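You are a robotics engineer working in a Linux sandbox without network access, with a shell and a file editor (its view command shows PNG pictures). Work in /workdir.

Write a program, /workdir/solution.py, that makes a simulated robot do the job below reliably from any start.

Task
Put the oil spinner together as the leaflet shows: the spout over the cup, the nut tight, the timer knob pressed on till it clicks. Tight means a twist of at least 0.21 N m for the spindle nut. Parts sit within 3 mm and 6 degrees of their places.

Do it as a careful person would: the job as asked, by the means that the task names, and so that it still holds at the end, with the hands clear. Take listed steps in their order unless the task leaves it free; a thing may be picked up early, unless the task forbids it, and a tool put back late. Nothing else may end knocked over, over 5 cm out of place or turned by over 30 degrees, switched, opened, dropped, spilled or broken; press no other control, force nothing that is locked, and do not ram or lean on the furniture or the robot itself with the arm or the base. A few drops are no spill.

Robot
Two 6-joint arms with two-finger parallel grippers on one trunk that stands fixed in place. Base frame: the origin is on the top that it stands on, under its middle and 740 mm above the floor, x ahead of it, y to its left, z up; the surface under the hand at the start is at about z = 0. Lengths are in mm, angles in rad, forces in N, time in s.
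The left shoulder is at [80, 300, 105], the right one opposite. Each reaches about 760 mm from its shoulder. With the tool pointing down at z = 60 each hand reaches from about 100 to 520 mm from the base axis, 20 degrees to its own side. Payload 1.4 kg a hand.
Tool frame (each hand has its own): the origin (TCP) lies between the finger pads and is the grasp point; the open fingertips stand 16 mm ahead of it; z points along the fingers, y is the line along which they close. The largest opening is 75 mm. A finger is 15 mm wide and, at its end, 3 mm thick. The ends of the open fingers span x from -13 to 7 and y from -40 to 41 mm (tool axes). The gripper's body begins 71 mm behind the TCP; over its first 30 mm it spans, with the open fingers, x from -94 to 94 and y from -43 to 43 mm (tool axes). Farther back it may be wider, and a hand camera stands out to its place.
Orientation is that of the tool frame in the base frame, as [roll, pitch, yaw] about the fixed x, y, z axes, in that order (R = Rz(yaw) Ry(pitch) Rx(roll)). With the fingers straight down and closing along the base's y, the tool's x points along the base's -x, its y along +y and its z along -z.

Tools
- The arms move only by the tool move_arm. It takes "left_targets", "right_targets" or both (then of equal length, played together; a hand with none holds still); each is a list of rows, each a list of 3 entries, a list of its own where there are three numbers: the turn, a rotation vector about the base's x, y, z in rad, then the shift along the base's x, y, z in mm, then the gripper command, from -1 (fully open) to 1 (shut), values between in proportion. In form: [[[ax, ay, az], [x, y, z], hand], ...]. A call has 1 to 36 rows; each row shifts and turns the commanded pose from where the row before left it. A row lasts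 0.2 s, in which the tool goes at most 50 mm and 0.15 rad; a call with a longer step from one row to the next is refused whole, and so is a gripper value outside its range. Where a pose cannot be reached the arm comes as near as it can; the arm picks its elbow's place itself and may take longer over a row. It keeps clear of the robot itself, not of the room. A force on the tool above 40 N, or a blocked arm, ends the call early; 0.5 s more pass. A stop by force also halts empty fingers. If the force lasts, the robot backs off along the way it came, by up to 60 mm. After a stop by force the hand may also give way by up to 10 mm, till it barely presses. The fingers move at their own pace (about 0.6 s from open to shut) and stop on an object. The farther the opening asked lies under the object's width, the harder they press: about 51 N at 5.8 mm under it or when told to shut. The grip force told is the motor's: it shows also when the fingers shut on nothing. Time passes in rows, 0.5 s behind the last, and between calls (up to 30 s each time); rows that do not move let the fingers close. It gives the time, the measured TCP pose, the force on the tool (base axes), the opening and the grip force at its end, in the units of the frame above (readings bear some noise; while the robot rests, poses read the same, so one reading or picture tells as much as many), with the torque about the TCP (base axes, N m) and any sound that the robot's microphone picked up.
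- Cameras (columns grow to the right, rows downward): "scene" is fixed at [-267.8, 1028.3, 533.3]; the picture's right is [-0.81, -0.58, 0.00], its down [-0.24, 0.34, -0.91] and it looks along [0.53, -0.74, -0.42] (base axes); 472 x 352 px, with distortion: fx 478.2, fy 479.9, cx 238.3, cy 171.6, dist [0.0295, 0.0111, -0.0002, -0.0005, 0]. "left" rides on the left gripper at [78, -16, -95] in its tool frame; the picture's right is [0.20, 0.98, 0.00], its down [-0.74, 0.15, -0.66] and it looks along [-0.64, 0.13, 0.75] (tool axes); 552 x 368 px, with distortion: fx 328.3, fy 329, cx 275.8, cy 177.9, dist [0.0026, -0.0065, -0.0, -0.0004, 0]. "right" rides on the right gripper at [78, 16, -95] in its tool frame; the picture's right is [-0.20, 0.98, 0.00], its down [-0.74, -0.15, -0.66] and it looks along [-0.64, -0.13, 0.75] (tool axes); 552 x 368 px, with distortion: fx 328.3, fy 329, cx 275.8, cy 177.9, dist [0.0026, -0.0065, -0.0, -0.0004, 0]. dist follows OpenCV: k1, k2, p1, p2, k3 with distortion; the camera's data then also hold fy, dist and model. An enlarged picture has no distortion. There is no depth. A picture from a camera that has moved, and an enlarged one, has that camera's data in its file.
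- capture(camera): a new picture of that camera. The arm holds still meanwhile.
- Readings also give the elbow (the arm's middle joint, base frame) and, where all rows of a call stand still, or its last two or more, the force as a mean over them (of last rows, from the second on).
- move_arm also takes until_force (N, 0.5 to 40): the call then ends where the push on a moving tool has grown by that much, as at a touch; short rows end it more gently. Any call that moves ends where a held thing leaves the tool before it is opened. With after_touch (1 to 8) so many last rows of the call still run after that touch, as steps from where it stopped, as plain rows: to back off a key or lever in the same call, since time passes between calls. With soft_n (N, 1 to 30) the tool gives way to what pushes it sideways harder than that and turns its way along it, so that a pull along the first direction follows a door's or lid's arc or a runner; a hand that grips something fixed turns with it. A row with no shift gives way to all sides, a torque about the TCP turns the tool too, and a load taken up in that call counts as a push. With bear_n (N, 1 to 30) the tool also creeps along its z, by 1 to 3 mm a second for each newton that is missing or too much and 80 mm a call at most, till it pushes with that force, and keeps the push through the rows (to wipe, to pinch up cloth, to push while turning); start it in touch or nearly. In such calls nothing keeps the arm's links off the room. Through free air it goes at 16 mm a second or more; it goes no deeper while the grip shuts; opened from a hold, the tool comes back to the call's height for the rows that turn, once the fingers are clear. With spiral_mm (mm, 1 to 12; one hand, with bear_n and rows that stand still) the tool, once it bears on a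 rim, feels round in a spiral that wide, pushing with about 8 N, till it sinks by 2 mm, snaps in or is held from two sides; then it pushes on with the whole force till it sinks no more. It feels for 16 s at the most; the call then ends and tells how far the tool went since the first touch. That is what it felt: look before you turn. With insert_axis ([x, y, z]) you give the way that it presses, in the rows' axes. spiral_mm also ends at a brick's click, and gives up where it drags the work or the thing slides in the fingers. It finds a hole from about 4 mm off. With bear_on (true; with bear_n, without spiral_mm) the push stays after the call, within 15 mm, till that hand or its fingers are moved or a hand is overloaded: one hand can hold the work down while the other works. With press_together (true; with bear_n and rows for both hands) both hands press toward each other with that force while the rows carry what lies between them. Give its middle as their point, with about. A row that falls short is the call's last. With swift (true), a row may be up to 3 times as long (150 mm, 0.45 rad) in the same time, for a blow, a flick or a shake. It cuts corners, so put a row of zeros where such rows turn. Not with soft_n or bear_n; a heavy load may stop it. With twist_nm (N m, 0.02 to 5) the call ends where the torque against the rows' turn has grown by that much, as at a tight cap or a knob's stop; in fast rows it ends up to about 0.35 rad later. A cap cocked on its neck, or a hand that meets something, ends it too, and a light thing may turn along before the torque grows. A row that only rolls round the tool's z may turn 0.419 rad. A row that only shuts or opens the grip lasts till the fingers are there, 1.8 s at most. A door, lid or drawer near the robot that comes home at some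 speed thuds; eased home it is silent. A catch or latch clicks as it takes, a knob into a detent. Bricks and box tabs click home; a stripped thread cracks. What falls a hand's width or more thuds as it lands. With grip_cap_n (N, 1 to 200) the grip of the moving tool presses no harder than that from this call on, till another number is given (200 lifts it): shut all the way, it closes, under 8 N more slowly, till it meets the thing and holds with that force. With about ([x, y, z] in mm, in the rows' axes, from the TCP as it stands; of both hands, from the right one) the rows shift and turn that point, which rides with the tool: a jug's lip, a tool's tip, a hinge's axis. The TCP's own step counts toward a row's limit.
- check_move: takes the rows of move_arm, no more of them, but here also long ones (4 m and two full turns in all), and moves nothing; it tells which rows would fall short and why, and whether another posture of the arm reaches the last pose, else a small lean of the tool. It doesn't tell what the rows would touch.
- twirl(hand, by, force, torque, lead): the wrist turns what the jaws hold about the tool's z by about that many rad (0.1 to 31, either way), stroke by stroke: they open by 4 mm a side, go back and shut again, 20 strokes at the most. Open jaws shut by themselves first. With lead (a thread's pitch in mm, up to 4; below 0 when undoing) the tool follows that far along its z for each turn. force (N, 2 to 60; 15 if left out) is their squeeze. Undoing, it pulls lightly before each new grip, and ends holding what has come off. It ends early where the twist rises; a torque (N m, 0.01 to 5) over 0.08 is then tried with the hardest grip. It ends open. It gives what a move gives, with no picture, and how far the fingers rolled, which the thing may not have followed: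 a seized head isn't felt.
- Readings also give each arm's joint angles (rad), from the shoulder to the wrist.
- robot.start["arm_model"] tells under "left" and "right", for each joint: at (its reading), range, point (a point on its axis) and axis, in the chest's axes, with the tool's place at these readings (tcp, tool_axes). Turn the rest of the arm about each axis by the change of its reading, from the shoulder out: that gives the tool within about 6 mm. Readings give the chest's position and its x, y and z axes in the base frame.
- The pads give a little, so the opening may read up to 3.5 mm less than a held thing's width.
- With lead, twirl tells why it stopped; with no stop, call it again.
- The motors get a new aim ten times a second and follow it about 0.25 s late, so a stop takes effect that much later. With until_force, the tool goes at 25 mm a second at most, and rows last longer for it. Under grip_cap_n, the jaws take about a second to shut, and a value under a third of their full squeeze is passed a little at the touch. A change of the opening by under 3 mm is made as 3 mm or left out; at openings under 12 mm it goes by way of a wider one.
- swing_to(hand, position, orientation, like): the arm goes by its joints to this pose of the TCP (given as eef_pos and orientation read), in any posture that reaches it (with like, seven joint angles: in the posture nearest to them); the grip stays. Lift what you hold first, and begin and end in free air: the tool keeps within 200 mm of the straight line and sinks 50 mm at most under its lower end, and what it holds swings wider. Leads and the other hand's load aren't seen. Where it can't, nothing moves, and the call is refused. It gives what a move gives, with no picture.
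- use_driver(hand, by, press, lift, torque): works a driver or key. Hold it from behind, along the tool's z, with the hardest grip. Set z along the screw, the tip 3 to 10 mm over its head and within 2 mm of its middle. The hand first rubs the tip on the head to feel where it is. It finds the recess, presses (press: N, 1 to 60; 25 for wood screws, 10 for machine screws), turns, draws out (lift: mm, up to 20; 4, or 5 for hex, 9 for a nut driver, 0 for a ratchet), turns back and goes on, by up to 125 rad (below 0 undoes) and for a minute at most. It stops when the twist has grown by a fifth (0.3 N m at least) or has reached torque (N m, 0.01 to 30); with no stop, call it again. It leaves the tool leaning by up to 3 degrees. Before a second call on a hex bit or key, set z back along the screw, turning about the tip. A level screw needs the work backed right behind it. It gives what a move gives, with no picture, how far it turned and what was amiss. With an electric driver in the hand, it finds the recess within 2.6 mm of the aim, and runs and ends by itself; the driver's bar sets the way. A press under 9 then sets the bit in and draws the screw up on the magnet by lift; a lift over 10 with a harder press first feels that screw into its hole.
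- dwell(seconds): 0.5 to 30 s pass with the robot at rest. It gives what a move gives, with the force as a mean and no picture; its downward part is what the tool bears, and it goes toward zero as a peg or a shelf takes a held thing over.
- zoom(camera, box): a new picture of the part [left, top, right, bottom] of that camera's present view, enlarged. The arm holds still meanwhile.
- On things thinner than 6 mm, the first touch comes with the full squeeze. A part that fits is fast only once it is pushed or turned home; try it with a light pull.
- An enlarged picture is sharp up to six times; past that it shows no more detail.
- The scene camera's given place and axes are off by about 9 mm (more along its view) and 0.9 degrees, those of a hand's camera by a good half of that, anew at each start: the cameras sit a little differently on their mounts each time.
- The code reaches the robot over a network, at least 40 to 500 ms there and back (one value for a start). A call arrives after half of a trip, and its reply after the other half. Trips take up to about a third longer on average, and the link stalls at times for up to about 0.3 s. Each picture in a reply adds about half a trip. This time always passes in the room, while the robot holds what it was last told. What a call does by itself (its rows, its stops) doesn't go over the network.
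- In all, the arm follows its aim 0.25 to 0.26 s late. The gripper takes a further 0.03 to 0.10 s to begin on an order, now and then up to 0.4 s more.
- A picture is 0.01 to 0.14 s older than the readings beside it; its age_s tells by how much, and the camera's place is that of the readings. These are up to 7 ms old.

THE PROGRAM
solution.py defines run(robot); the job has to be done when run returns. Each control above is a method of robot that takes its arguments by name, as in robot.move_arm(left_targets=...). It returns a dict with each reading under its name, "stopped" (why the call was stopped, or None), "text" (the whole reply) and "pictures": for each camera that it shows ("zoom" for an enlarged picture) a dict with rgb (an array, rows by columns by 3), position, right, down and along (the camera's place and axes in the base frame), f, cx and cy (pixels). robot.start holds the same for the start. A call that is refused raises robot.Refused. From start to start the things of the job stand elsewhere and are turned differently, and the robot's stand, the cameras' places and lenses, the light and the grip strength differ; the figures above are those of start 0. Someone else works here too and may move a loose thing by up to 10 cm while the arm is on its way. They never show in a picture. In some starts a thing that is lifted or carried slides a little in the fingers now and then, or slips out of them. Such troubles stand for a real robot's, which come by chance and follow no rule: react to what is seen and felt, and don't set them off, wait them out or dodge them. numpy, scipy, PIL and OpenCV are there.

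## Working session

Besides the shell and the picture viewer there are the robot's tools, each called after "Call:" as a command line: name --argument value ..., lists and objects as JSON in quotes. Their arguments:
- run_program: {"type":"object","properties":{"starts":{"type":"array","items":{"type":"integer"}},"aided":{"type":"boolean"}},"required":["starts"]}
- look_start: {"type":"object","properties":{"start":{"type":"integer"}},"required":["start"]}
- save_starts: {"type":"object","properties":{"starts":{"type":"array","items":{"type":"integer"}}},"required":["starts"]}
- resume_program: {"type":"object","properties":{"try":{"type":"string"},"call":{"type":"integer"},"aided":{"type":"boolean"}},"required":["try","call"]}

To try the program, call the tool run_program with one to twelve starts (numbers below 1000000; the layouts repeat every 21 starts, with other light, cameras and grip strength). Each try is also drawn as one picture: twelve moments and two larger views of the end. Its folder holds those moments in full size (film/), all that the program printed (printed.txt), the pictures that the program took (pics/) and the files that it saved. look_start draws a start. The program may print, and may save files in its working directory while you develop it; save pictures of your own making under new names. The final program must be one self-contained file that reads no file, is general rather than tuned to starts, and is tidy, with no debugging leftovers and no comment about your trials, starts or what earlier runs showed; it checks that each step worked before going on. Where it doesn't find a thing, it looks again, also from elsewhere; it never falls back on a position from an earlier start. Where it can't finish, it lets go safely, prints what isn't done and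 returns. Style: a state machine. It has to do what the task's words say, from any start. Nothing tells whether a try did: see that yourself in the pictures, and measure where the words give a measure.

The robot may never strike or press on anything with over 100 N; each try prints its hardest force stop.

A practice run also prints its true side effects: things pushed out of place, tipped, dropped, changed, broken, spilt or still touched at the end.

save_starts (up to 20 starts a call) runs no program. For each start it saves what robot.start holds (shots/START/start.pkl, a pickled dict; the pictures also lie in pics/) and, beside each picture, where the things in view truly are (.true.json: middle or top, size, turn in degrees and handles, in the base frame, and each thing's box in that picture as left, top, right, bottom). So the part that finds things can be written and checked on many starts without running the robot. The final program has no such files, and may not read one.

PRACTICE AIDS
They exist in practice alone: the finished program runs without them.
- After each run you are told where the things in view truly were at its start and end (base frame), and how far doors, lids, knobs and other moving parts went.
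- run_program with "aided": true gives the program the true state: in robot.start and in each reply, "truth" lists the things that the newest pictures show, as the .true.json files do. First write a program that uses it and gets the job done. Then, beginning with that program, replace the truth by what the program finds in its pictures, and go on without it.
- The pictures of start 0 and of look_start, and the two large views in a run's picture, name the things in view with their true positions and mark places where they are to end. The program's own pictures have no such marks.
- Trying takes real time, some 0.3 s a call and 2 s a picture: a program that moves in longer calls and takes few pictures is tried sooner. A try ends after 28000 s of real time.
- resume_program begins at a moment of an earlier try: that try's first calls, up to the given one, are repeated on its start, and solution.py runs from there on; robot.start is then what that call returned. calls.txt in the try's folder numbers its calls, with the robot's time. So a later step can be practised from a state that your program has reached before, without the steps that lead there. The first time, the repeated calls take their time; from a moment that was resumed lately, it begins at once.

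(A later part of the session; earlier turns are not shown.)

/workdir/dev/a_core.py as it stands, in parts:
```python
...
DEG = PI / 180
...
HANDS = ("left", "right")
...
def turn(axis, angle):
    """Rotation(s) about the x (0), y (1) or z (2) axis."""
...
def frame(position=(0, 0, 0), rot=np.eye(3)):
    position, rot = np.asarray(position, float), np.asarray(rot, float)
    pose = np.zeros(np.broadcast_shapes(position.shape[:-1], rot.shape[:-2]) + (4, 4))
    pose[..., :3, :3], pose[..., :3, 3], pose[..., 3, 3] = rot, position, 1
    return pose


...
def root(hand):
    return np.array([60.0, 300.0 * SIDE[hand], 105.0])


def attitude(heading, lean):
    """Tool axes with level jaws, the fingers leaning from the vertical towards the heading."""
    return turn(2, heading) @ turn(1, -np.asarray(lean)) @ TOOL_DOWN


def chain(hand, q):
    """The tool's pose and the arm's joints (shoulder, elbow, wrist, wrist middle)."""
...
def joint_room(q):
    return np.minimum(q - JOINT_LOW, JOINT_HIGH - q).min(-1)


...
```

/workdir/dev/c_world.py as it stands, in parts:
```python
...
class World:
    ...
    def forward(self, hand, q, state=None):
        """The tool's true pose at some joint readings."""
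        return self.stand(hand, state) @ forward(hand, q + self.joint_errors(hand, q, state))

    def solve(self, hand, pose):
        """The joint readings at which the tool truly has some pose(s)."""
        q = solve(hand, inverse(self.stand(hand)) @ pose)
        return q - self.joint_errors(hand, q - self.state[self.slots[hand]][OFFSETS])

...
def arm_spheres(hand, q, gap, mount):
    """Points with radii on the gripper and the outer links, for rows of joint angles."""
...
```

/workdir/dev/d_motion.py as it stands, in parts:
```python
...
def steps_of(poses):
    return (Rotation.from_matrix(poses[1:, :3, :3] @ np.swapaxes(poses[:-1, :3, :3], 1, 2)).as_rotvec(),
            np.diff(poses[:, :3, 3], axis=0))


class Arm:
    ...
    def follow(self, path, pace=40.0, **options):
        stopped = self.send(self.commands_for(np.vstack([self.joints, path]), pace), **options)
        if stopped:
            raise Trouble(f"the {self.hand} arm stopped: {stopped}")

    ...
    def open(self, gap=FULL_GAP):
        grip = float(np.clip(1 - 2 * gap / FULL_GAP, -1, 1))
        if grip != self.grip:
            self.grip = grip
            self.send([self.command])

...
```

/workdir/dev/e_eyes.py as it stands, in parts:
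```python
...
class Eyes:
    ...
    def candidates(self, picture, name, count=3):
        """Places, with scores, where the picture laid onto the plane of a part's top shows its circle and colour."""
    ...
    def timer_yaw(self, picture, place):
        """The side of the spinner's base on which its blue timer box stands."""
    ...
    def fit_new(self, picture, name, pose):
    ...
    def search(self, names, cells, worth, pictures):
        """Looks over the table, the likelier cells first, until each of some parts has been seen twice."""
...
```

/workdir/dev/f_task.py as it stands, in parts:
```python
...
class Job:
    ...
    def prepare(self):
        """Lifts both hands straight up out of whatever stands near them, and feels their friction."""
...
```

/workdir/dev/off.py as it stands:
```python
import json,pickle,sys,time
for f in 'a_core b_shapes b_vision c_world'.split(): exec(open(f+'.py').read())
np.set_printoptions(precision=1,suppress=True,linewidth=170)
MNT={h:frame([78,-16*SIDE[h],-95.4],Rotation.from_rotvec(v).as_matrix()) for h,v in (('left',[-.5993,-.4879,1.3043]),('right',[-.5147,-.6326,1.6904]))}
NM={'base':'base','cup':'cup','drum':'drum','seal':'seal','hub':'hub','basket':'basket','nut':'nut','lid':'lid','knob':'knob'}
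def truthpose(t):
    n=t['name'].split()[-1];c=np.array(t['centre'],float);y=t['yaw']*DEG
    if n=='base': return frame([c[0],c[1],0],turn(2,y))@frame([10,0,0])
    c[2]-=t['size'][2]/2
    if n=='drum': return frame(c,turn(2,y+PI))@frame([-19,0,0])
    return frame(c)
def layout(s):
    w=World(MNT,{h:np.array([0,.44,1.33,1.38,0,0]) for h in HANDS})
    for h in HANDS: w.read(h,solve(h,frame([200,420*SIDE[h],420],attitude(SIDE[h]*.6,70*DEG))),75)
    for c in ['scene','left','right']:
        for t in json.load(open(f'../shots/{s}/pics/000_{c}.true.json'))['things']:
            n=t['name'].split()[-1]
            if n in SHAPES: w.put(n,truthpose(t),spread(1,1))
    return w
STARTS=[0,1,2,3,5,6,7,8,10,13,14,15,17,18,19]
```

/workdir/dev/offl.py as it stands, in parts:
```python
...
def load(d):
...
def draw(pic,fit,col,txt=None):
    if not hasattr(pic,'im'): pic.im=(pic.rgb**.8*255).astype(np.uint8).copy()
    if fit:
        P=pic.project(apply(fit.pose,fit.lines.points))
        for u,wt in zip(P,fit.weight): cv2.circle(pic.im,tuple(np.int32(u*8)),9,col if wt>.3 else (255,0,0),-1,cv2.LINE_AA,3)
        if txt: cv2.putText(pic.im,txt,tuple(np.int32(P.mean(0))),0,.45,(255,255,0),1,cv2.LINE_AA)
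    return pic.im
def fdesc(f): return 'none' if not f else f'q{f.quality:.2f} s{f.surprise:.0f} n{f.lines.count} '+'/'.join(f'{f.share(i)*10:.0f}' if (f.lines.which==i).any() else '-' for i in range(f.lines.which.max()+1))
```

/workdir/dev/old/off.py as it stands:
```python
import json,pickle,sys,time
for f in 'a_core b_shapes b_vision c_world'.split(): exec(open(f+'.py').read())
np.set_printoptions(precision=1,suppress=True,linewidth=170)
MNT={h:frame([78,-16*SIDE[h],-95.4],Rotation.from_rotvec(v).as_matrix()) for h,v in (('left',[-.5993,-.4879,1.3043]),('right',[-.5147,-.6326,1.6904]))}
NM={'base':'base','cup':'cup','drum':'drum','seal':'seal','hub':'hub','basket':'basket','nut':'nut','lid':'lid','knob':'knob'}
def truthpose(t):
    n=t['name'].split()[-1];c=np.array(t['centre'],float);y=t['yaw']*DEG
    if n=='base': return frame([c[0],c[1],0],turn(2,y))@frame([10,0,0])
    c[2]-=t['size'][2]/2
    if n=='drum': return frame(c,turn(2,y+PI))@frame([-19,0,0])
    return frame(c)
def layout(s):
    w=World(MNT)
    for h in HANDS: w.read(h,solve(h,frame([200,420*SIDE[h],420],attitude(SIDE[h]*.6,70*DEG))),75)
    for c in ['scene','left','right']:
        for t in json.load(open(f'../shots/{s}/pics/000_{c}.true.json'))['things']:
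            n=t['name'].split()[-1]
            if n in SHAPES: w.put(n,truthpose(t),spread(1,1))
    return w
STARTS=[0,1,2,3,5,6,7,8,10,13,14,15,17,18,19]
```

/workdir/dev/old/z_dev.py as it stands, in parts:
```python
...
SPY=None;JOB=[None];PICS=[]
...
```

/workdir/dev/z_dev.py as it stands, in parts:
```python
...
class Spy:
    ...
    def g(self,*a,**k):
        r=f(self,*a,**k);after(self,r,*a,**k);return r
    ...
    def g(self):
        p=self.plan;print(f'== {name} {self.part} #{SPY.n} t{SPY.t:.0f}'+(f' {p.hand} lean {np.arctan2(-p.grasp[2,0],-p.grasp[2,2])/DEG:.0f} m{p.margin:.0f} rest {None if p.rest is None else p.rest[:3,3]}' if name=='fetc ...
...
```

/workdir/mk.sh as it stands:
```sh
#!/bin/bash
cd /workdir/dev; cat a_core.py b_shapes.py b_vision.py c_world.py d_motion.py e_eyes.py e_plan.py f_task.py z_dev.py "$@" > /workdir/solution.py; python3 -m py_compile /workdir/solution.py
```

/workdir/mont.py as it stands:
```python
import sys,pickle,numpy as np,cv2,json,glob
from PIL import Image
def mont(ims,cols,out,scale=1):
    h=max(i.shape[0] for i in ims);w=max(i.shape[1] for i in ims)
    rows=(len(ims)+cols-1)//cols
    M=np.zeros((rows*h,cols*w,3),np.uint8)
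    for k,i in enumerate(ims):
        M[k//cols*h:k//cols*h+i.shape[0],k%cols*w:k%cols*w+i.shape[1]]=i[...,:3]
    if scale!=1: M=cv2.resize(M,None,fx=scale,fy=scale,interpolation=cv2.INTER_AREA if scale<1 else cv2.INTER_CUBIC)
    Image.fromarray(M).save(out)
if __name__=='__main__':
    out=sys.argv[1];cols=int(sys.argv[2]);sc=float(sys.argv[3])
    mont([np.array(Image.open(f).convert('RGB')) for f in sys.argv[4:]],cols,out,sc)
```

View /workdir/m1.png

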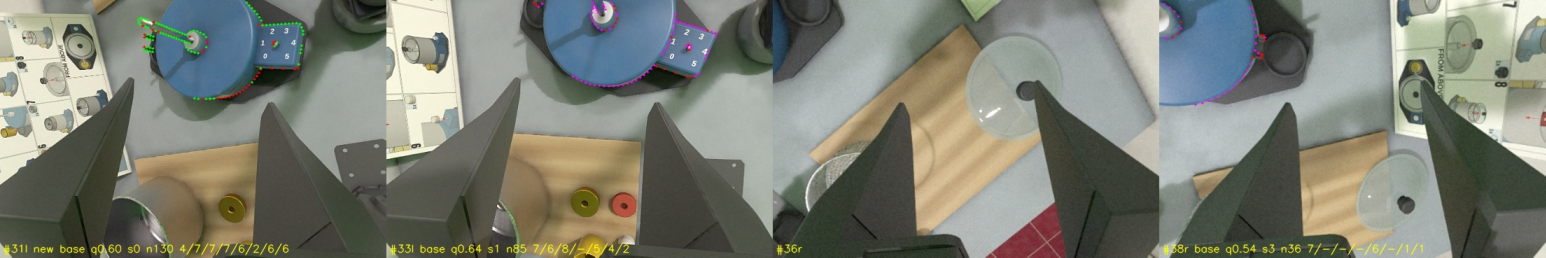

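```bash
cd /workdir; ls runs/013_start17/pics | head -30 | tr '\n' ' '; python3 mont.py m1.png 5 0.55 $(ls runs/013_start17/pics/*.png | head -13 | tail -10); python3 mont.py m2.png 3 0.9 runs/013_start8/o{089r,090l,095r,096l,113r,114l}.jpg
```

```text
000_left.json 000_left.png 000_right.json 000_right.png 000_scene.json 000_scene.png 012_left.json 012_left.png 015_left.json 015_left.png 019_right.json 019_right.png 021_right.json 021_right.png 023_right.json 023_right.png 026_right.json 026_right.png 030_left.json 030_left.png 033_left.json 033_left.png 035_left.json 035_left.png 038_left.json 038_left.png 040_left.json 040_left.png 043_left.json 043_left.png 
```

View /workdir/m1.png

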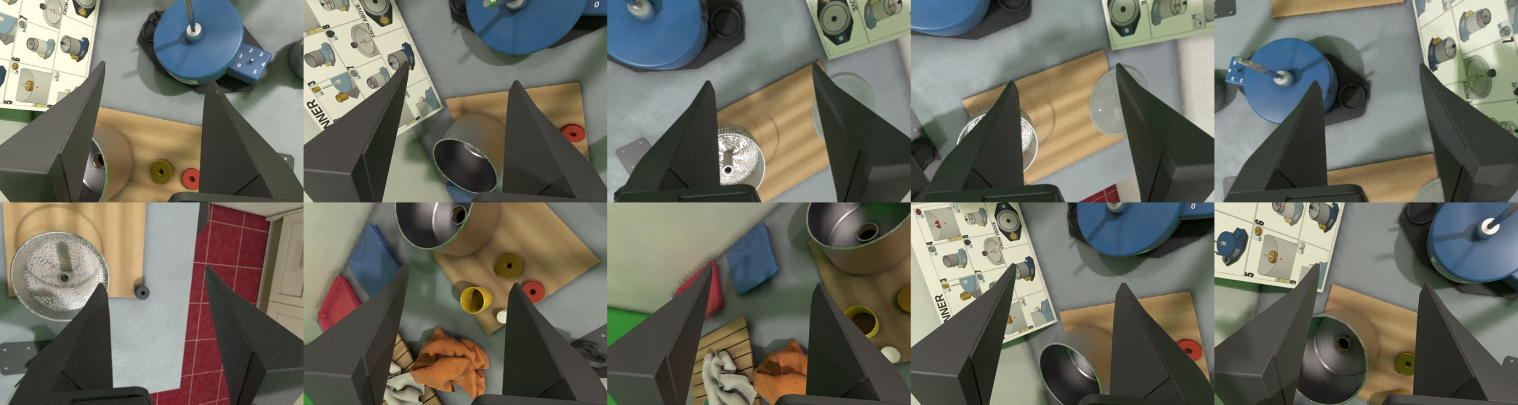

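View /workdir/m2.png

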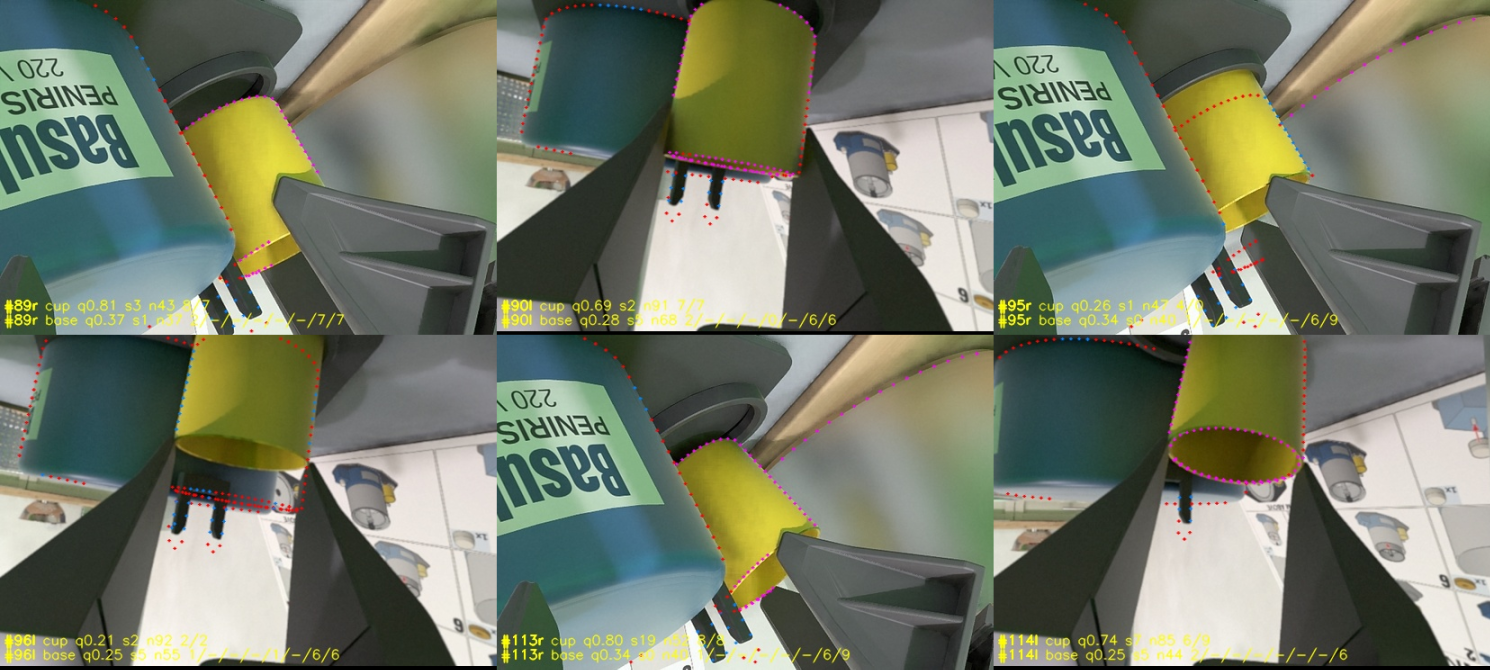

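```bash
cd /workdir/dev; cat > x1.py <<'E'
LIMIT=500
def MAIN(job):
    job.prepare();rng=np.random.default_rng(int(SPY.start['left_eef_pos'][0]*10));rec=[]
    for a in job.arms.values(): a.follow(a.home[None])
    for it in range(4000):
        if len(rec)>=260: break
        h=HANDS[len(rec)%2];a=job.arms[h]
        ang=rng.uniform(-1.9,1.9);d=np.array([np.cos(ang),np.sin(ang),0]);R=attitude(ang+rng.uniform(-2,2),rng.uniform(-55,75)*DEG)
        z=rng.choice([15,25,50,120,200,300]);far=rng.uniform(260,330)
        P=frame(root(h)*[1,1,0]+np.linspace(far,far-168,22)[:,None]*d+[0,0,z],R);Q=solve(h,P)
        ok=joint_room(Q)>.03
        if not ok[:9].all(): continue
        Q=Q[:np.argmin(np.append(ok,False))]
        if abs(np.diff(Q,axis=0)).max()>.3: continue
        Q=np.vstack([np.linspace(a.command,Q[0],14)[:-1],Q]);sp,sh=steps_of(forward(h,Q))
        try: r=job.robot.check_move(**{h+'_targets':[[s.tolist(),t.tolist(),-1] for s,t in zip(sp,sh)]})
        except job.robot.Refused as e: continue
        rec.append((h,Q,r['text']))
    pickle.dump(rec,open('rec.pkl','wb'))
E
cd ..; ./mk.sh x1.py; cd dev; export OMP_NUM_THREADS=1; cat > t18.py <<'E'
from offl import *
log=pickle.load(open('../runs/013_start17/log.pkl','rb'))['log']
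D,w,e,T,pics=load('../runs/013_start17');ims=[]
for n,pic in pics():
    if n>30: break
    c=e.candidates(pic,'base');s=f'#{n}'
    for sc,pl in c[:2]:
        yaw,blue=e.timer_yaw(pic,pl);f=e.fit_new(pic,'base',frame(pl,turn(2,yaw)));s+=f' | {sc:.2f} {pl} yaw {yaw/DEG:.0f} b{blue:.2f} {fdesc(f)}';draw(pic,f,(0,255,0))
    print(s);ims.append(draw(pic,None,0))
cv2.imwrite('../m1.png',np.vstack([np.hstack(ims[0:3]),np.hstack(ims[3:6])])[...,::-1])
E
python3 t18.py
```

```text
#9 | 0.86 [242.5 -13.2   5. ] yaw 160 b0.27 q0.52 s0 n116 3/6/8/-/6/5/1/2
#11 | 0.71 [257.5 -18.1   5. ] yaw 155 b0.05 q0.64 s2 n37 7/2/6/9/9/-/1
#14 | 0.87 [247.5 -18.7   5. ] yaw 20 b0.00 q0.69 s5 n51 8/0/4/-/5/-/2
#16
#18 | 0.76 [247.5  -9.2   5. ] yaw 160 b0.09 q0.69 s1 n112 8/7/8/6/6/4/1/2
#20
#23 | 0.23 [535.  572.3   5. ] yaw 15 b0.00 q0.07 s3 n114 0/3/1/0/1/0
#25 | 0.40 [515.  591.3   5. ] yaw 10 b0.00 q0.08 s3 n142 0/2/1/0/1/0/1/1
#27 | 0.87 [252.5  -9.6   5. ] yaw 165 b0.08 q0.44 s11 n61 7/6/3/-/3/-/2/1
#29 | 0.25 [257.5 -15.3   5. ] yaw 165 b0.00 q0.64 s1 n91 6/3/8/-/6/-/2
```

Call:
run_program --starts '[8]' --aided true

```text
start 8: the program ran to its end; ended at 67 s after 268 calls; force stops 0; side effects: none; picture: runs/015_start8/film.png
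truly, at the start (base frame, mm): spinner motor base middle [370.0, 180.0, 111.0], turned -90.0 degrees; steel drum middle [437.0, 496.0, 72.0], turned -89.0 degrees; perforated basket middle [195.0, -94.0, 43.0], turned -5.0 degrees; rubber seal middle [213.0, 376.0, 14.0], turned -179.0 degrees; brass hub middle [98.0, 444.0, 8.0], turned 110.0 degrees; oil cup middle [217.0, 600.0, 36.0], turned -136.0 degrees; clear lid middle [489.0, -181.0, 38.0], turned 177.0 degrees; spindle nut middle [193.0, -219.0, 20.0], turned 117.0 degrees; timer knob middle [217.0, 487.0, 19.0], turned 134.0 degrees; basket board middle [325.0, -166.0, 4.0], turned -91.0 degrees; drum board middle [367.0, 506.0, 4.0], turned -89.0 degrees; leaflet middle [645.0, 180.0, 133.0], turned -90.0 degrees
truly, at the end (base frame, mm): spinner motor base middle [370.0, 180.0, 111.0], turned -90.0 degrees; steel drum middle [437.0, 496.0, 72.0], turned -89.0 degrees; perforated basket middle [195.0, -94.0, 43.0], turned -5.0 degrees; rubber seal middle [213.0, 376.0, 14.0], turned -179.0 degrees; brass hub middle [98.0, 444.0, 8.0], turned 110.0 degrees; oil cup middle [217.0, 600.0, 36.0], turned -136.0 degrees; clear lid middle [489.0, -181.0, 38.0], turned 177.0 degrees; spindle nut middle [193.0, -219.0, 20.0], turned 117.0 degrees; timer knob middle [217.0, 487.0, 19.0], turned 134.0 degrees; drum board middle [367.0, 506.0, 4.0], turned -89.0 degrees
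real 66s (robot 65) cpu 1 calls 268 pics 0
left to do ['cup', 'drum', 'seal', 'hub', 'basket', 'nut', 'lid', 'knob'] {}
```

View /workdir/m1.png

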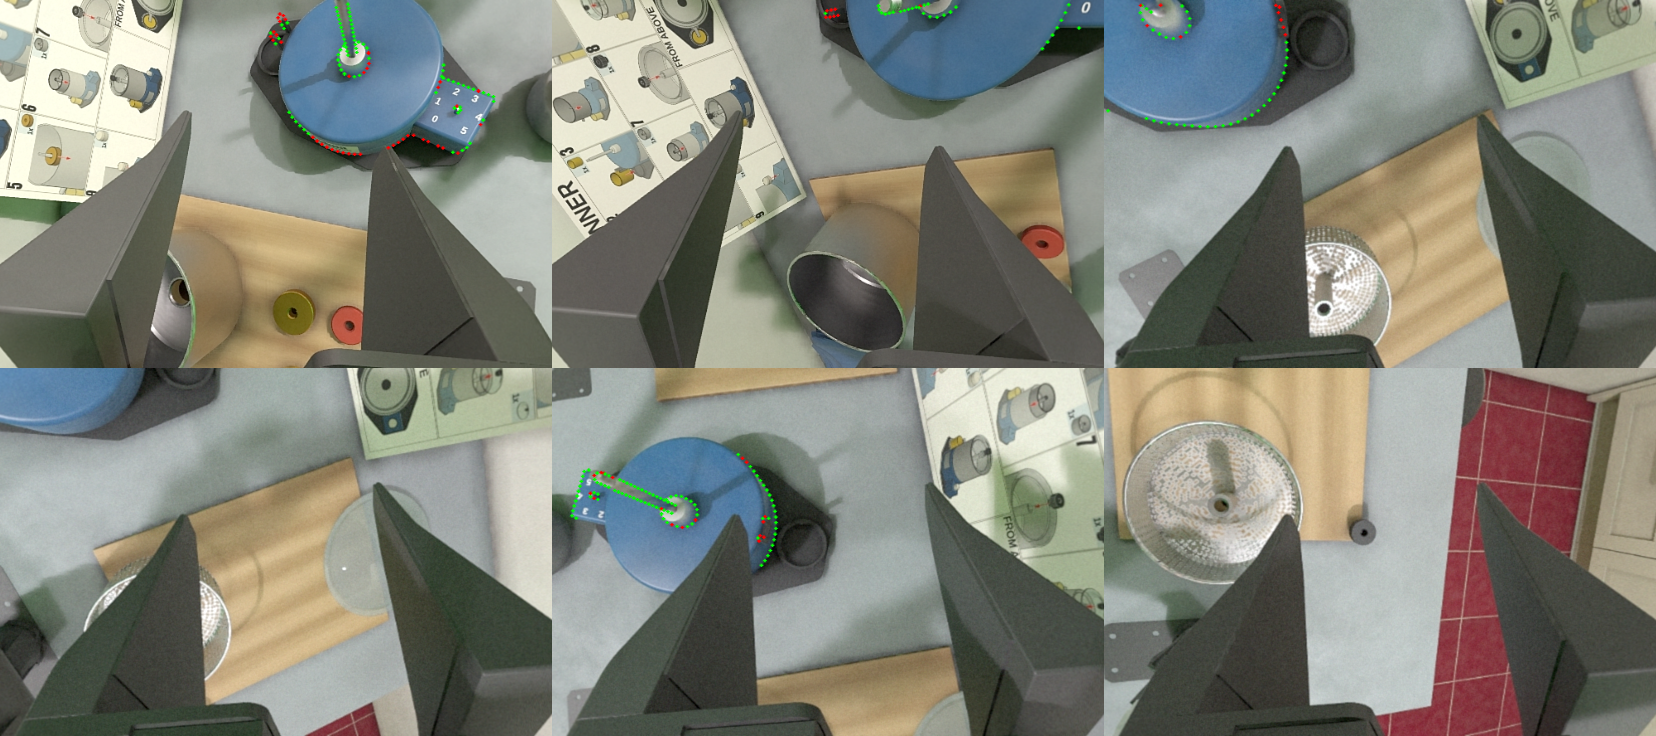

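```bash
cd /workdir/dev; export OMP_NUM_THREADS=1; cat > t19.py <<'E'
from offl import *
import re,collections
rec=pickle.load(open('../runs/015_start8/rec.pkl','rb'))
print(collections.Counter(re.sub(r'[-\d.]+','N',t)[:150] for _,_,t in rec).most_common(8))
def own(h,q):
    pts,rad,tc=arm_spheres(h,q,75,MNT[h]);sh,el=chain(h,q)[1][:2]
    o=np.stack([sh-[20,0,70]]+[sh+s*(el-sh) for s in (0,.25,.5)],1)
    d=np.linalg.norm(pts[:,:tc,None]-o[:,None],axis=-1)-rad[:tc,None]
    pole=(np.hypot(pts[...,0]+np.maximum(pts[...,2]-60,0)*.15,pts[...,1])-rad).min(1)
    return d.min(1)-52,d.min(-1).argmin(1),pole-55
for h,Q,t in rec:
    m=re.search(r'row (\d+): ([^;]*); short by ([\d.]+)',t);d,i,pole=own(h,Q)
    if m:
        k=int(m[1]);q=Q[k];mid=chain(h,q)[1][3]-root(h)
        print(h[0],k,m[2][-22:],m[3],'own',d[k-1],d[k],i[k],f'pole {pole[k]:.0f} midr {np.hypot(*mid[:2]):.0f}',q,forward(h,q)[2,3].round())
print('free min own',np.sort([own(h,Q)[0].min() for h,Q,t in rec if 'short by' not in t])[:40])
print('free min midr',np.sort([np.hypot(*(chain(h,Q)[1][3]-root(h))[:,:2].T).min() for h,Q,t in rec if 'short by' not in t])[:40])
E
python3 t19.py | cut -c1-190 | head -90
```

```text
[('every row is in reach', 127), ("right hand would fall short: row N, N, N, N, N (row N: the arm would meet the robot's body; short by N mm and N rad; no clear posture reaches the last", 11
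l 27  meet the robot's body 8.0 own [ 36.7  32.   79.6 109.4] [ 29.5  24.5  74.4 105.8] 101 pole 182 midr 160 [ 1.7 -0.4  2.5  1.   0.2  1.4] 25.0
r 11  meet the robot's body 10.0 own [195.7 164.9 157.4 154.4] [180.8 157.6 152.2 161.5] 99 pole -45 midr 292 [ 1.7  0.1  1.9  1.1 -0.3  1.1] 102.0
l 27  meet the robot's body 5.0 own [  7.3  -0.6  57.3 107.3] [  1.8  -4.9  52.9 103.8] 0 pole 126 midr 127 [ 0.8 -0.7  2.7  0.8 -0.3 -0.7] 25.0
l 31  meet the robot's body 4.0 own [ 41.7  -0.6  44.4 102.8] [38.9 -3.8 39.8 99. ] 0 pole 114 midr 109 [ 0.7 -0.8  2.6  0.9  0.2  0.5] 50.0
r 34  meet the robot's body 8.0 own [33.2 -5.8 47.  93.6] [ 27.  -13.6  41.   89.9] 229 pole 205 midr 123 [ 0.1 -0.6  2.5  1.2 -0.4 -1.5] 50.0
l 24  meet the robot's body 4.0 own [ 33.6  43.7  73.5 107.3] [ 26.5  36.7  68.1 103.4] 229 pole 195 midr 149 [ 2.3 -0.4  2.7  0.8 -0.7 -1.4] 15.0
l 13  meet the robot's body 13.0 own [132.8  95.5 131.6 160.2] [117.9  89.6 132.4 153.5] 0 pole -44 midr 139 [-1.9 -0.9  2.5  0.2  0.3  0.1] 200.0
r 12  meet the robot's body 15.0 own [166.4 148.1 154.5 170.5] [152.9 144.3 156.9 164.5] 251 pole -36 midr 264 [ 1.5 -0.1  2.2  0.7 -0.2 -0.8] 45.0
l 31  meet the robot's body 3.0 own [76.6 10.5  2.7 44.9] [72.6  5.  -3.1 41.7] 0 pole 221 midr 197 [ 0.3 -0.2  2.3  1.1  0.  -0.2] 50.0
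r 32  meet the robot's body 4.0 own [19.3  0.7 59.5 95.7] [12.2 -6.  54.  92.1] 121 pole 193 midr 121 [-0.  -0.6  2.7  1.   0.2  1. ] 15.0
r 13  meet the robot's body 25.0 own [149.8 141.9 145.1 149.1] [127.5 136.  140.2 150.8] 115 pole -69 midr 265 [ 1.7  0.3  2.3  0.8 -0.8  1.3] 25.0
l 33  meet the robot's body 8.0 own [32.7  4.1  3.3 49.7] [25.   1.8 -1.7 45.2] 0 pole 183 midr 144 [-0.4 -0.5  2.5  1.1  0.  -0.5] 50.0
r 34  meet the robot's body 8.0 own [39.7 36.7 50.6 67.9] [32.9 29.8 44.1 63.7] 99 pole 312 midr 214 [-0.8  0.2  2.4  1.1 -0.5  0.6] 25.0
r 33  meet the robot's body 7.0 own [72.3  0.3 35.5 91.9] [70.  -2.6 30.4 86.6] 0 pole 164 midr 24 [-0.3 -1.3  2.4  0.9 -0.6 -0.3] 200.0
l 30  meet the robot's body 7.0 own [ 39.4  33.4  84.  111.6] [ 32.3  25.7  78.5 108. ] 251 pole 174 midr 158 [ 1.5 -0.4  2.6  0.9 -0.2 -1.1] 15.0
r 24  meet the robot's body 6.0 own [  4.3  15.7  61.6 110.1] [ -2.8  11.1  56.8 106.7] 0 pole 96 midr 108 [-0.8 -0.9  2.9  0.5  0.   0. ] 25.0
r 30  meet the robot's body 5.0 own [34.9 -2.2 34.5 91.6] [31.7 -5.1 29.9 87. ] 0 pole 164 midr 118 [ 0.6 -0.7  2.6  1.  -0.2 -0.4] 50.0
l 34  meet the robot's body 5.0 own [27.7 13.9 58.3 94.1] [21.3  7.  53.1 90.1] 121 pole 41 midr 124 [-1.5 -0.6  2.7  1.   0.7  1.5] 25.0
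r 29  meet the robot's body 11.0 own [ 39.5  31.2  78.2 107. ] [ 32.2  23.8  73.1 103.5] 107 pole 24 midr 158 [ 1.5 -0.4  2.5  1.   0.   1.5] 25.0
l 27  meet the robot's body 11.0 own [ 35.7  36.   79.3 107.1] [ 28.2  29.   74.  103.7] 91 pole 187 midr 158 [ 1.4 -0.4  2.6  0.9 -0.1  1.5] 15.0
r 33  meet the robot's body 8.0 own [48.3 -2.9 24.2 78.9] [ 42.7 -10.8  19.4  76.3] 0 pole 210 midr 201 [ 0.3 -0.2  2.4  0.9 -0.   0.1] 15.0
l 12  meet the robot's body 25.0 own [127.6  99.2 118.8 157.1] [111.   93.7 120.1 159.8] 0 pole -49 midr 245 [-1.5 -0.2  2.3  0.6 -0.3 -0.6] 45.0
l 13  meet the robot's body 40.0 own [175.4 151.2 146.2 161.1] [157.2 151.5 149.9 167.7] 0 pole -54 midr 298 [-1.5  0.2  2.1  0.9 -0.1 -1. ] 25.0
r 30  meet the robot's body 6.0 own [54.4 -0.3 32.1 87.8] [49.7 -6.6 26.9 83.8] 0 pole 212 midr 164 [ 0.2 -0.5  2.5  0.9  0.1  0.5] 50.0
l 34  meet the robot's body 6.0 own [38.1 29.  52.2 67.8] [31.5 21.6 47.3 62.3] 229 pole 287 midr 190 [ 0.6  0.1  2.5  1.1  0.7 -0.7] 50.0
r 22  meet the robot's body 8.0 own [ 33.    6.4  58.7 119.9] [ 26.3  -1.1  54.  116.5] 0 pole 167 midr 177 [ 0.6 -0.4  2.6  0.6  0.1  0.3] 15.0
r 22  meet the robot's body 6.0 own [ 41.8   8.6  53.2 111.7] [ 35.3   0.7  48.2 108.2] 0 pole 161 midr 186 [ 0.6 -0.4  2.5  0.7  0.   0.1] 25.0
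l 31  meet the robot's body 10.0 own [34.3 29.5 32.3 55.1] [27.1 23.1 25.9 51.4] 229 pole 15 midr 211 [-1.4  0.2  2.4  1.1  0.4 -0.5] 25.0
r 13  meet the robot's body 26.0 own [103.2  87.  126.8 155.9] [ 85.1  82.3 126.6 149. ] 0 pole -44 midr 209 [ 1.4 -0.4  2.6  0.2  0.3  0.4] 50.0
l 32  meet the robot's body 6.0 own [33.   6.   7.1 53.3] [25.3  0.7  2.2 48.7] 229 pole 198 midr 141 [-0.3 -0.5  2.5  1.1 -0.  -0.6] 50.0
r 31  meet the robot's body 6.0 own [67.4  6.9  9.4 55.5] [62.5 -0.1  4.1 53.1] 0 pole 234 midr 214 [-0.  -0.1  2.4  1.  -0.   0.1] 25.0
r 22  meet the robot's body 3.0 own [ 51.9  62.7  74.2 108.5] [ 44.3  56.6  68.6 103.9] 99 pole 31 midr 162 [ 0.9 -0.2  2.7  0.8  1.1  1.8] 15.0
l 33  meet the robot's body 7.0 own [58.7  1.3 13.3 63.5] [51.2 -2.9  8.2 59.4] 0 pole 152 midr 157 [-0.6 -0.5  2.5  1.1 -0.  -0.5] 50.0
r 34  meet the robot's body 5.0 own [24.3 25.7 64.7 99.5] [17.3 19.1 60.5 96.6] 241 pole 238 midr 155 [-1.1 -0.1  2.7  0.9  0.5 -1. ] 15.0
l 32  meet the robot's body 3.0 own [50.3 -1.1 26.5 81. ] [45.6 -7.5 22.1 78.2] 0 pole 216 midr 186 [ 0.5 -0.2  2.5  0.9 -0.   0.2] 15.0
r 12  meet the robot's body 4.0 own [145.4 116.9 145.4 169. ] [129.3 111.6 146.7 162.3] 0 pole -50 midr 196 [ 1.7 -0.5  2.4  0.3 -0.3 -0.2] 146.0
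l 29  meet the robot's body 7.0 own [ 29.6   6.7  57.2 117.8] [ 23.3  -0.2  52.3 113.9] 0 pole 129 midr 166 [-0.8 -0.5  2.6  0.7  0.1  0.1] 25.0
l 12  meet the robot's body 53.0 own [147.5 123.9 126.6 150.5] [130.  117.  124.6 152.7] 0 pole -53 midr 280 [-1.7 -0.   2.1  0.7  0.1  0.3] 55.0
r 11  meet the robot's body 35.0 own [211.4 169.5 138.4 125.9] [197.1 169.9 139.6 128. ] 0 pole -56 midr 343 [ 1.7  0.3  1.7  1.1 -0.2  0.6] 72.0
r 31  meet the robot's body 5.0 own [26.5 -0.6 44.  95.8] [20.  -7.5 39.9 92.2] 121 pole 185 midr 119 [-0.1 -0.7  2.6  1.   0.2  0.8] 25.0
r 33  meet the robot's body 7.0 own [28.7 10.9 59.5 99. ] [21.5  3.8 54.3 95.7] 101 pole 126 midr 147 [ 1.  -0.4  2.6  1.  -0.2  1.1] 25.0
r 12  meet the robot's body 3.0 own [122.   86.6 101.5 137.8] [101.7  75.9  97.8 139.6] 0 pole -34 midr 237 [ 1.5 -0.3  2.3  0.6  0.1  0.1] 79.0
l 28  meet the robot's body 6.0 own [ 32.8  18.6  58.2 102. ] [26.7 10.6 52.3 98.2] 233 pole 180 midr 149 [ 1.9 -0.4  2.5  1.2 -0.4 -1.7] 50.0
l 11  meet the robot's body 4.0 own [199.  160.3 128.4 115.8] [186.4 155.9 124.7 113.5] 0 pole -33 midr 354 [-1.5  0.3  1.6  1.1  0.   0. ] 76.0
l 11  meet the robot's body 31.0 own [177.5 149.4 154.6 171.5] [159.  142.  152.1 165.1] 99 pole -52 midr 265 [-1.4 -0.1  2.1  0.9  0.2  1.4] 75.0
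r 31  meet the robot's body 9.0 own [ 35.2  51.4  85.1 112.2] [ 27.7  44.2  80.4 109.1] 241 pole 248 midr 181 [-2.1 -0.   2.6  0.9  0.5 -1.1] 15.0
r 17  meet the robot's body 9.0 own [ 39.   48.   87.2 127. ] [ 31.1  41.6  82.1 123.8] 0 pole 127 midr 150 [-1.  -0.6  2.8  0.2  0.2  0.2] 25.0
l 33  meet the robot's body 7.0 own [ 35.4  22.9  74.3 106.7] [ 28.3  15.5  69.1 103.1] 99 pole 70 midr 150 [-1.2 -0.5  2.6  1.   0.3  1.3] 25.0
l 20  meet the robot's body 4.0 own [ 93.9  96.1 113.5 134.3] [ 86.3  88.5 107.9 130.8] 243 pole -39 midr 229 [-1.6  0.1  2.4  0.9  0.6 -1.2] 25.0
r 29  meet the robot's body 8.0 own [19.7 29.5 64.  92. ] [12.6 22.7 60.  87.8] 189 pole 245 midr 202 [-2.3 -0.   2.4  1.1  0.2 -0.6] 25.0
r 24  meet the robot's body 7.0 own [ 47.    5.8  50.6 109.3] [ 41.6  -1.7  45.1 105.1] 0 pole 151 midr 166 [-1.1 -0.5  2.5  0.7 -0.  -0.1] 50.0
l 29  meet the robot's body 9.0 own [ 27.6  31.2  76.5 106.8] [ 20.2  23.8  71.1 103.4] 87 pole 199 midr 161 [ 2.1 -0.3  2.5  1.  -0.1  1.3] 25.0
r 28  meet the robot's body 6.0 own [42.1 39.9 51.3 72.5] [34.6 33.3 45.  68.7] 99 pole -12 midr 212 [ 1.5  0.2  2.4  1.  -0.5  0.6] 15.0
l 33  meet the robot's body 4.0 own [36.2 51.5 71.2 87.1] [28.6 44.9 65.  83.3] 77 pole 302 midr 230 [ 2.   0.2  2.3  1.1 -0.3  0.5] 15.0
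l 32  meet the robot's body 8.0 own [18.7 -3.1 36.7 79.8] [11.5 -9.5 31.2 75. ] 251 pole 201 midr 148 [ 0.1 -0.4  2.6  1.1  0.1 -0.8] 25.0
r 30  meet the robot's body 7.0 own [ 20.    0.1  56.1 110.8] [ 14.6  -5.2  51.2 107.2] 0 pole 112 midr 127 [-1.  -0.7  2.6  0.8  0.4  0.7] 50.0
l 16  meet the robot's body 8.0 own [199.8 169.9 155.6 159.7] [192.8 162.1 149.6 155.9] 99 pole -43 midr 292 [-1.4  0.1  1.8  1.3  0.3  1.4] 120.0
r 29  meet the robot's body 8.0 own [ 32.3  28.   68.8 101.5] [24.9 21.  63.9 98.2] 127 pole 140 midr 150 [ 0.9 -0.3  2.6  0.9 -0.3  1.3] 15.0
l 31  meet the robot's body 9.0 own [14.9  3.5 37.1 60.6] [ 8.3 -3.6 32.5 54.3] 253 pole 129 midr 155 [-1.  -0.   2.6  1.2  0.6 -0.7] 50.0
r 32  meet the robot's body 9.0 own [ 8.9  0.8 51.4 92.2] [ 1.8 -5.6 46.6 89.4] 251 pole 210 midr 142 [-0.5 -0.3  2.7  1.   0.3 -0.9] 15.0
l 13  meet the robot's body 20.0 own [225.6 202.  170.5 139.3] [214.4 198.5 166.1 145.1] 0 pole -52 midr 363 [-1.7  0.4  1.4  1.5  0.2 -0.8] 120.0
l 30  meet the robot's body 10.0 own [ 27.   28.4  68.6 114.2] [ 19.9  21.1  64.  110.6] 77 pole 222 midr 184 [ 2.  -0.2  2.5  1.  -0.1  0.8] 25.0
r 29  meet the robot's body 7.0 own [28.  15.3 39.5 86.8] [21.  10.4 33.7 81.2] 10 pole 147 midr 109 [ 0.  -0.5  2.8  1.   1.   1.7] 25.0
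r 32  meet the robot's body 4.0 own [42.7 -1.3 43.2 91.9] [36.9 -7.2 36.6 88.3] 251 pole 158 midr 94 [ 0.4 -0.9  2.6  1.1 -0.3 -0.8] 50.0
l 29  meet the robot's body 8.0 own [46.  -7.  22.5 78.5] [ 43.  -12.5  17.9  75.2] 0 pole 187 midr 168 [ 1.4 -0.4  2.5  0.9  0.   0.2] 25.0
r 24  meet the robot's body 6.0 own [ 23.2  11.7  66.9 109.6] [ 16.8   6.5  62.4 106.2] 0 pole 204 midr 105 [ 0.1 -1.   2.8  0.6 -0.3 -0.3] 50.0
l 13  meet the robot's body 31.0 own [192.9 185.4 177.4 184.7] [181.6 183.3 175.9 181.5] 99 pole -28 midr 329 [-1.2  0.4  2.   0.9 -0.6  1.2] 15.0
r 28  meet the robot's body 8.0 own [ 41.9  40.7  82.4 110.8] [ 34.6  33.3  76.9 107.1] 121 pole 178 midr 158 [-1.6 -0.4  2.6  0.9  0.5  1.3] 15.0
r 25  meet the robot's body 4.0 own [ 29.9   3.4  48.1 107. ] [ 25.   -3.   43.  102.8] 0 pole 143 midr 153 [-1.5 -0.6  2.5  0.8  0.2  0.6] 50.0
l 27  meet the robot's body 9.0 own [ 43.    2.2  52.6 113.5] [ 36.7  -5.7  47.1 109.1] 0 pole 180 midr 162 [ 0.3 -0.6  2.6  0.7 -0.1 -0.2] 50.0
l 12  meet the robot's body 30.0 own [186.5 152.5 125.3 118.8] [173.3 147.7 121.8 117.2] 0 pole -53 midr 353 [-1.6  0.3  1.7  1.1  0.  -0.1] 55.0
l 31  meet the robot's body 3.0 own [13.5  5.  49.  84.9] [ 6.3 -1.9 43.7 80.9] 127 pole 202 midr 122 [-0.4 -0.5  2.7  1.1  0.7  1.9] 15.0
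r 27  meet the robot's body 10.0 own [ 37.5  24.9  74.  106. ] [ 30.   17.4  68.8 102.4] 121 pole 80 midr 137 [ 1.  -0.6  2.6  0.9  0.4  1. ] 25.0
r 33  meet the robot's body 4.0 own [44.5  8.4 14.8 61.4] [37.2  2.2  9.8 58.7] 0 pole 241 midr 192 [-0.4 -0.1  2.5  1.  -0.1  0.4] 15.0
r 13  meet the robot's body 47.0 own [169.7 143.4 132.6 140.3] [145.4 132.8 127.4 139.4] 107 pole -60 midr 272 [ 2.   0.   1.9  1.2 -0.5  1.3] 120.0
l 13  meet the robot's body 39.0 own [165.  155.7 132.5 116.2] [149.9 148.4 135.5 119.1] 0 pole -42 midr 334 [-1.7  0.5  1.8  1.2  0.5 -0.8] 25.0
r 29  meet the robot's body 6.0 own [29.4 21.  56.7 94.8] [21.9 14.3 51.  90.6] 99 pole 77 midr 176 [ 1.2 -0.2  2.5  1.  -0.2  0.8] 15.0
l 34  meet the robot's body 10.0 own [12.6  8.5 56.2 93.1] [ 5.5  2.3 51.2 88.5] 253 pole 156 midr 143 [-0.9 -0.2  2.7  1.   0.4 -0.9] 15.0
l 27  meet the robot's body 5.0 own [50.4 -5.6 27.8 84.5] [ 47.4 -10.4  22.8  80.2] 0 pole 137 midr 145 [ 1.1 -0.6  2.5  0.9  0.1  0.3] 50.0
r 13  meet the robot's body 8.0 own [203.3 188.6 166.4 155.9] [189.  182.9 160.8 155. ] 229 pole -20 midr 368 [ 1.3  0.5  1.6  1.3  0.3 -0.7] 50.0
r 28  meet the robot's body 8.0 own [ 45.8  21.2  55.4 106.9] [ 38.4  13.4  49.8 103.2] 229 pole 73 midr 175 [ 0.9 -0.3  2.4  1.1  0.2 -1. ] 50.0
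l 34  meet the robot's body 8.0 own [ 34.7  25.6  74.9 108.2] [ 27.5  18.1  69.7 104.7] 229 pole 173 midr 156 [ 1.3 -0.4  2.5  1.  -0.2 -1.3] 25.0
r 30  meet the robot's body 8.0 own [44.6 42.5 63.1 78.4] [36.7 35.4 57.2 74.3] 207 pole 267 midr 217 [-1.7 -0.   2.3  1.2  0.2 -0.5] 50.0
l 22  meet the robot's body 4.0 own [ 42.6   8.   54.7 113.9] [ 35.9   0.2  49.7 110.4] 0 pole 197 midr 183 [ 0.3 -0.4  2.5  0.7 -0.1 -0.2] 25.0
r 29  meet the robot's body 8.0 own [ 36.2  31.6  78.2 108.6] [ 28.6  23.9  73.  105. ] 251 pole 149 midr 145 [-1.3 -0.5  2.6  0.9 -0.4 -1.1] 25.0
l 34  meet the robot's body 7.0 own [ 19.4  19.9  71.6 106.7] [ 12.3  12.2  66.3 103.1] 121 pole 164 midr 146 [ 1.8 -0.5  2.6  0.9  0.2  1. ] 25.0
l 13  meet the robot's body 12.0 own [177.8 165.3 144.3 143.8] [168.5 163.3 141.1 140. ] 121 pole -12 midr 335 [-1.1  0.6  1.8  1.3 -0.8  0.8] 50.0
r 32  meet the robot's body 3.0 own [28.2 12.4 42.1 69.8] [20.5  5.5 38.1 64.9] 207 pole 148 midr 202 [ 0.3  0.   2.4  1.2  0.3 -0.5] 50.0
l 13  meet the robot's body 16.0 own [175.5 154.  145.4 154.4] [157.6 143.2 133.1 143.4] 249 pole -46 midr 293 [-1.5  0.2  1.9  1.2 -0.4 -1.9] 50.0
```

```bash
cd /workdir/dev; export OMP_NUM_THREADS=1; cat > t20.py <<'E'
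from offl import *
import re,itertools
rec=pickle.load(open('../runs/015_start8/rec.pkl','rb'));bad=[];good=[]
for h,Q,t in rec:
    m=re.search(r'row (\d+): ([^;]*); short by ([\d.]+)',t);k=int(m[1]) if m else len(Q)
    if k<=14: continue
    pts,rad,tc=arm_spheres(h,Q,75,MNT[h]);sh,el=chain(h,Q)[1][:2];pole=(np.hypot(pts[...,0]+np.maximum(pts[...,2]-60,0)*.15,pts[...,1])-rad).min(1)-55
    P=pts[:,:tc]-root(h)*[1,1,0];U=np.stack([sh+s*(el-sh) for s in (0,.25,.5)],1);du=(np.linalg.norm(pts[:,:tc,None]-U[:,None],axis=-1).min(-1)-rad[:tc]).min(1)
    if m and pole[k]>15: bad.append((P[k],du[k],float(m[3]),Q[k]))
    good.append((P[k-1],du[k-1]))
rad=rad[:tc];Pb=np.array([b[0] for b in bad]);Db=np.array([b[1] for b in bad]);S=np.array([b[2] for b in bad]);Pg=np.array([g[0] for g in good]);Dg=np.array([g[1] for g in good])
def cl(P,D,R,H,Ru,box):
    out=(np.maximum(abs(P[...,0]),abs(P[...,1])) if box else np.hypot(P[...,0],P[...,1]))-R;ov=P[...,2]-H
    return np.minimum(((np.hypot(np.maximum(out,0),np.maximum(ov,0))+np.minimum(np.maximum(out,ov),0))-rad).min(1),D-Ru)
res=[]
for R,H,Ru,box in itertools.product(range(50,105,3),range(10,110,10),range(52,72,2),(0,1)):
    b=cl(Pb,Db,R,H,Ru,box);g=cl(Pg,Dg,R,H,Ru,box)
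    res.append((np.maximum(b+3,0).sum()*4+np.maximum(-g,0).sum()*.3,R,H,Ru,box,b.max(),np.percentile(g,[5,25,50])))
for r in sorted(res,key=lambda r:r[0])[:5]+sorted([r for r in res if r[4]==0],key=lambda r:r[0])[:3]: print(r)
E
python3 t20.py
```

```text
(np.float64(583.3264405095883), 104, 60, 56, 0, np.float64(7.518112705935465), array([-28.4,  -8.9,  -0.5]))
(np.float64(601.6516975292483), 104, 60, 54, 0, np.float64(7.518112705935465), array([-28.4,  -8.5,   0.2]))
(np.float64(603.5270031955757), 104, 60, 58, 0, np.float64(7.518112705935465), array([-28.4, -10. ,  -1.2]))
(np.float64(603.6375400287609), 104, 70, 56, 0, np.float64(7.518112705935465), array([-30.8, -10.3,  -1.9]))
(np.float64(621.1812015066846), 104, 70, 58, 0, np.float64(7.518112705935465), array([-30.8, -11.2,  -2.6]))
(np.float64(583.3264405095883), 104, 60, 56, 0, np.float64(7.518112705935465), array([-28.4,  -8.9,  -0.5]))
(np.float64(601.6516975292483), 104, 60, 54, 0, np.float64(7.518112705935465), array([-28.4,  -8.5,   0.2]))
(np.float64(603.5270031955757), 104, 60, 58, 0, np.float64(7.518112705935465), array([-28.4, -10. ,  -1.2]))
```

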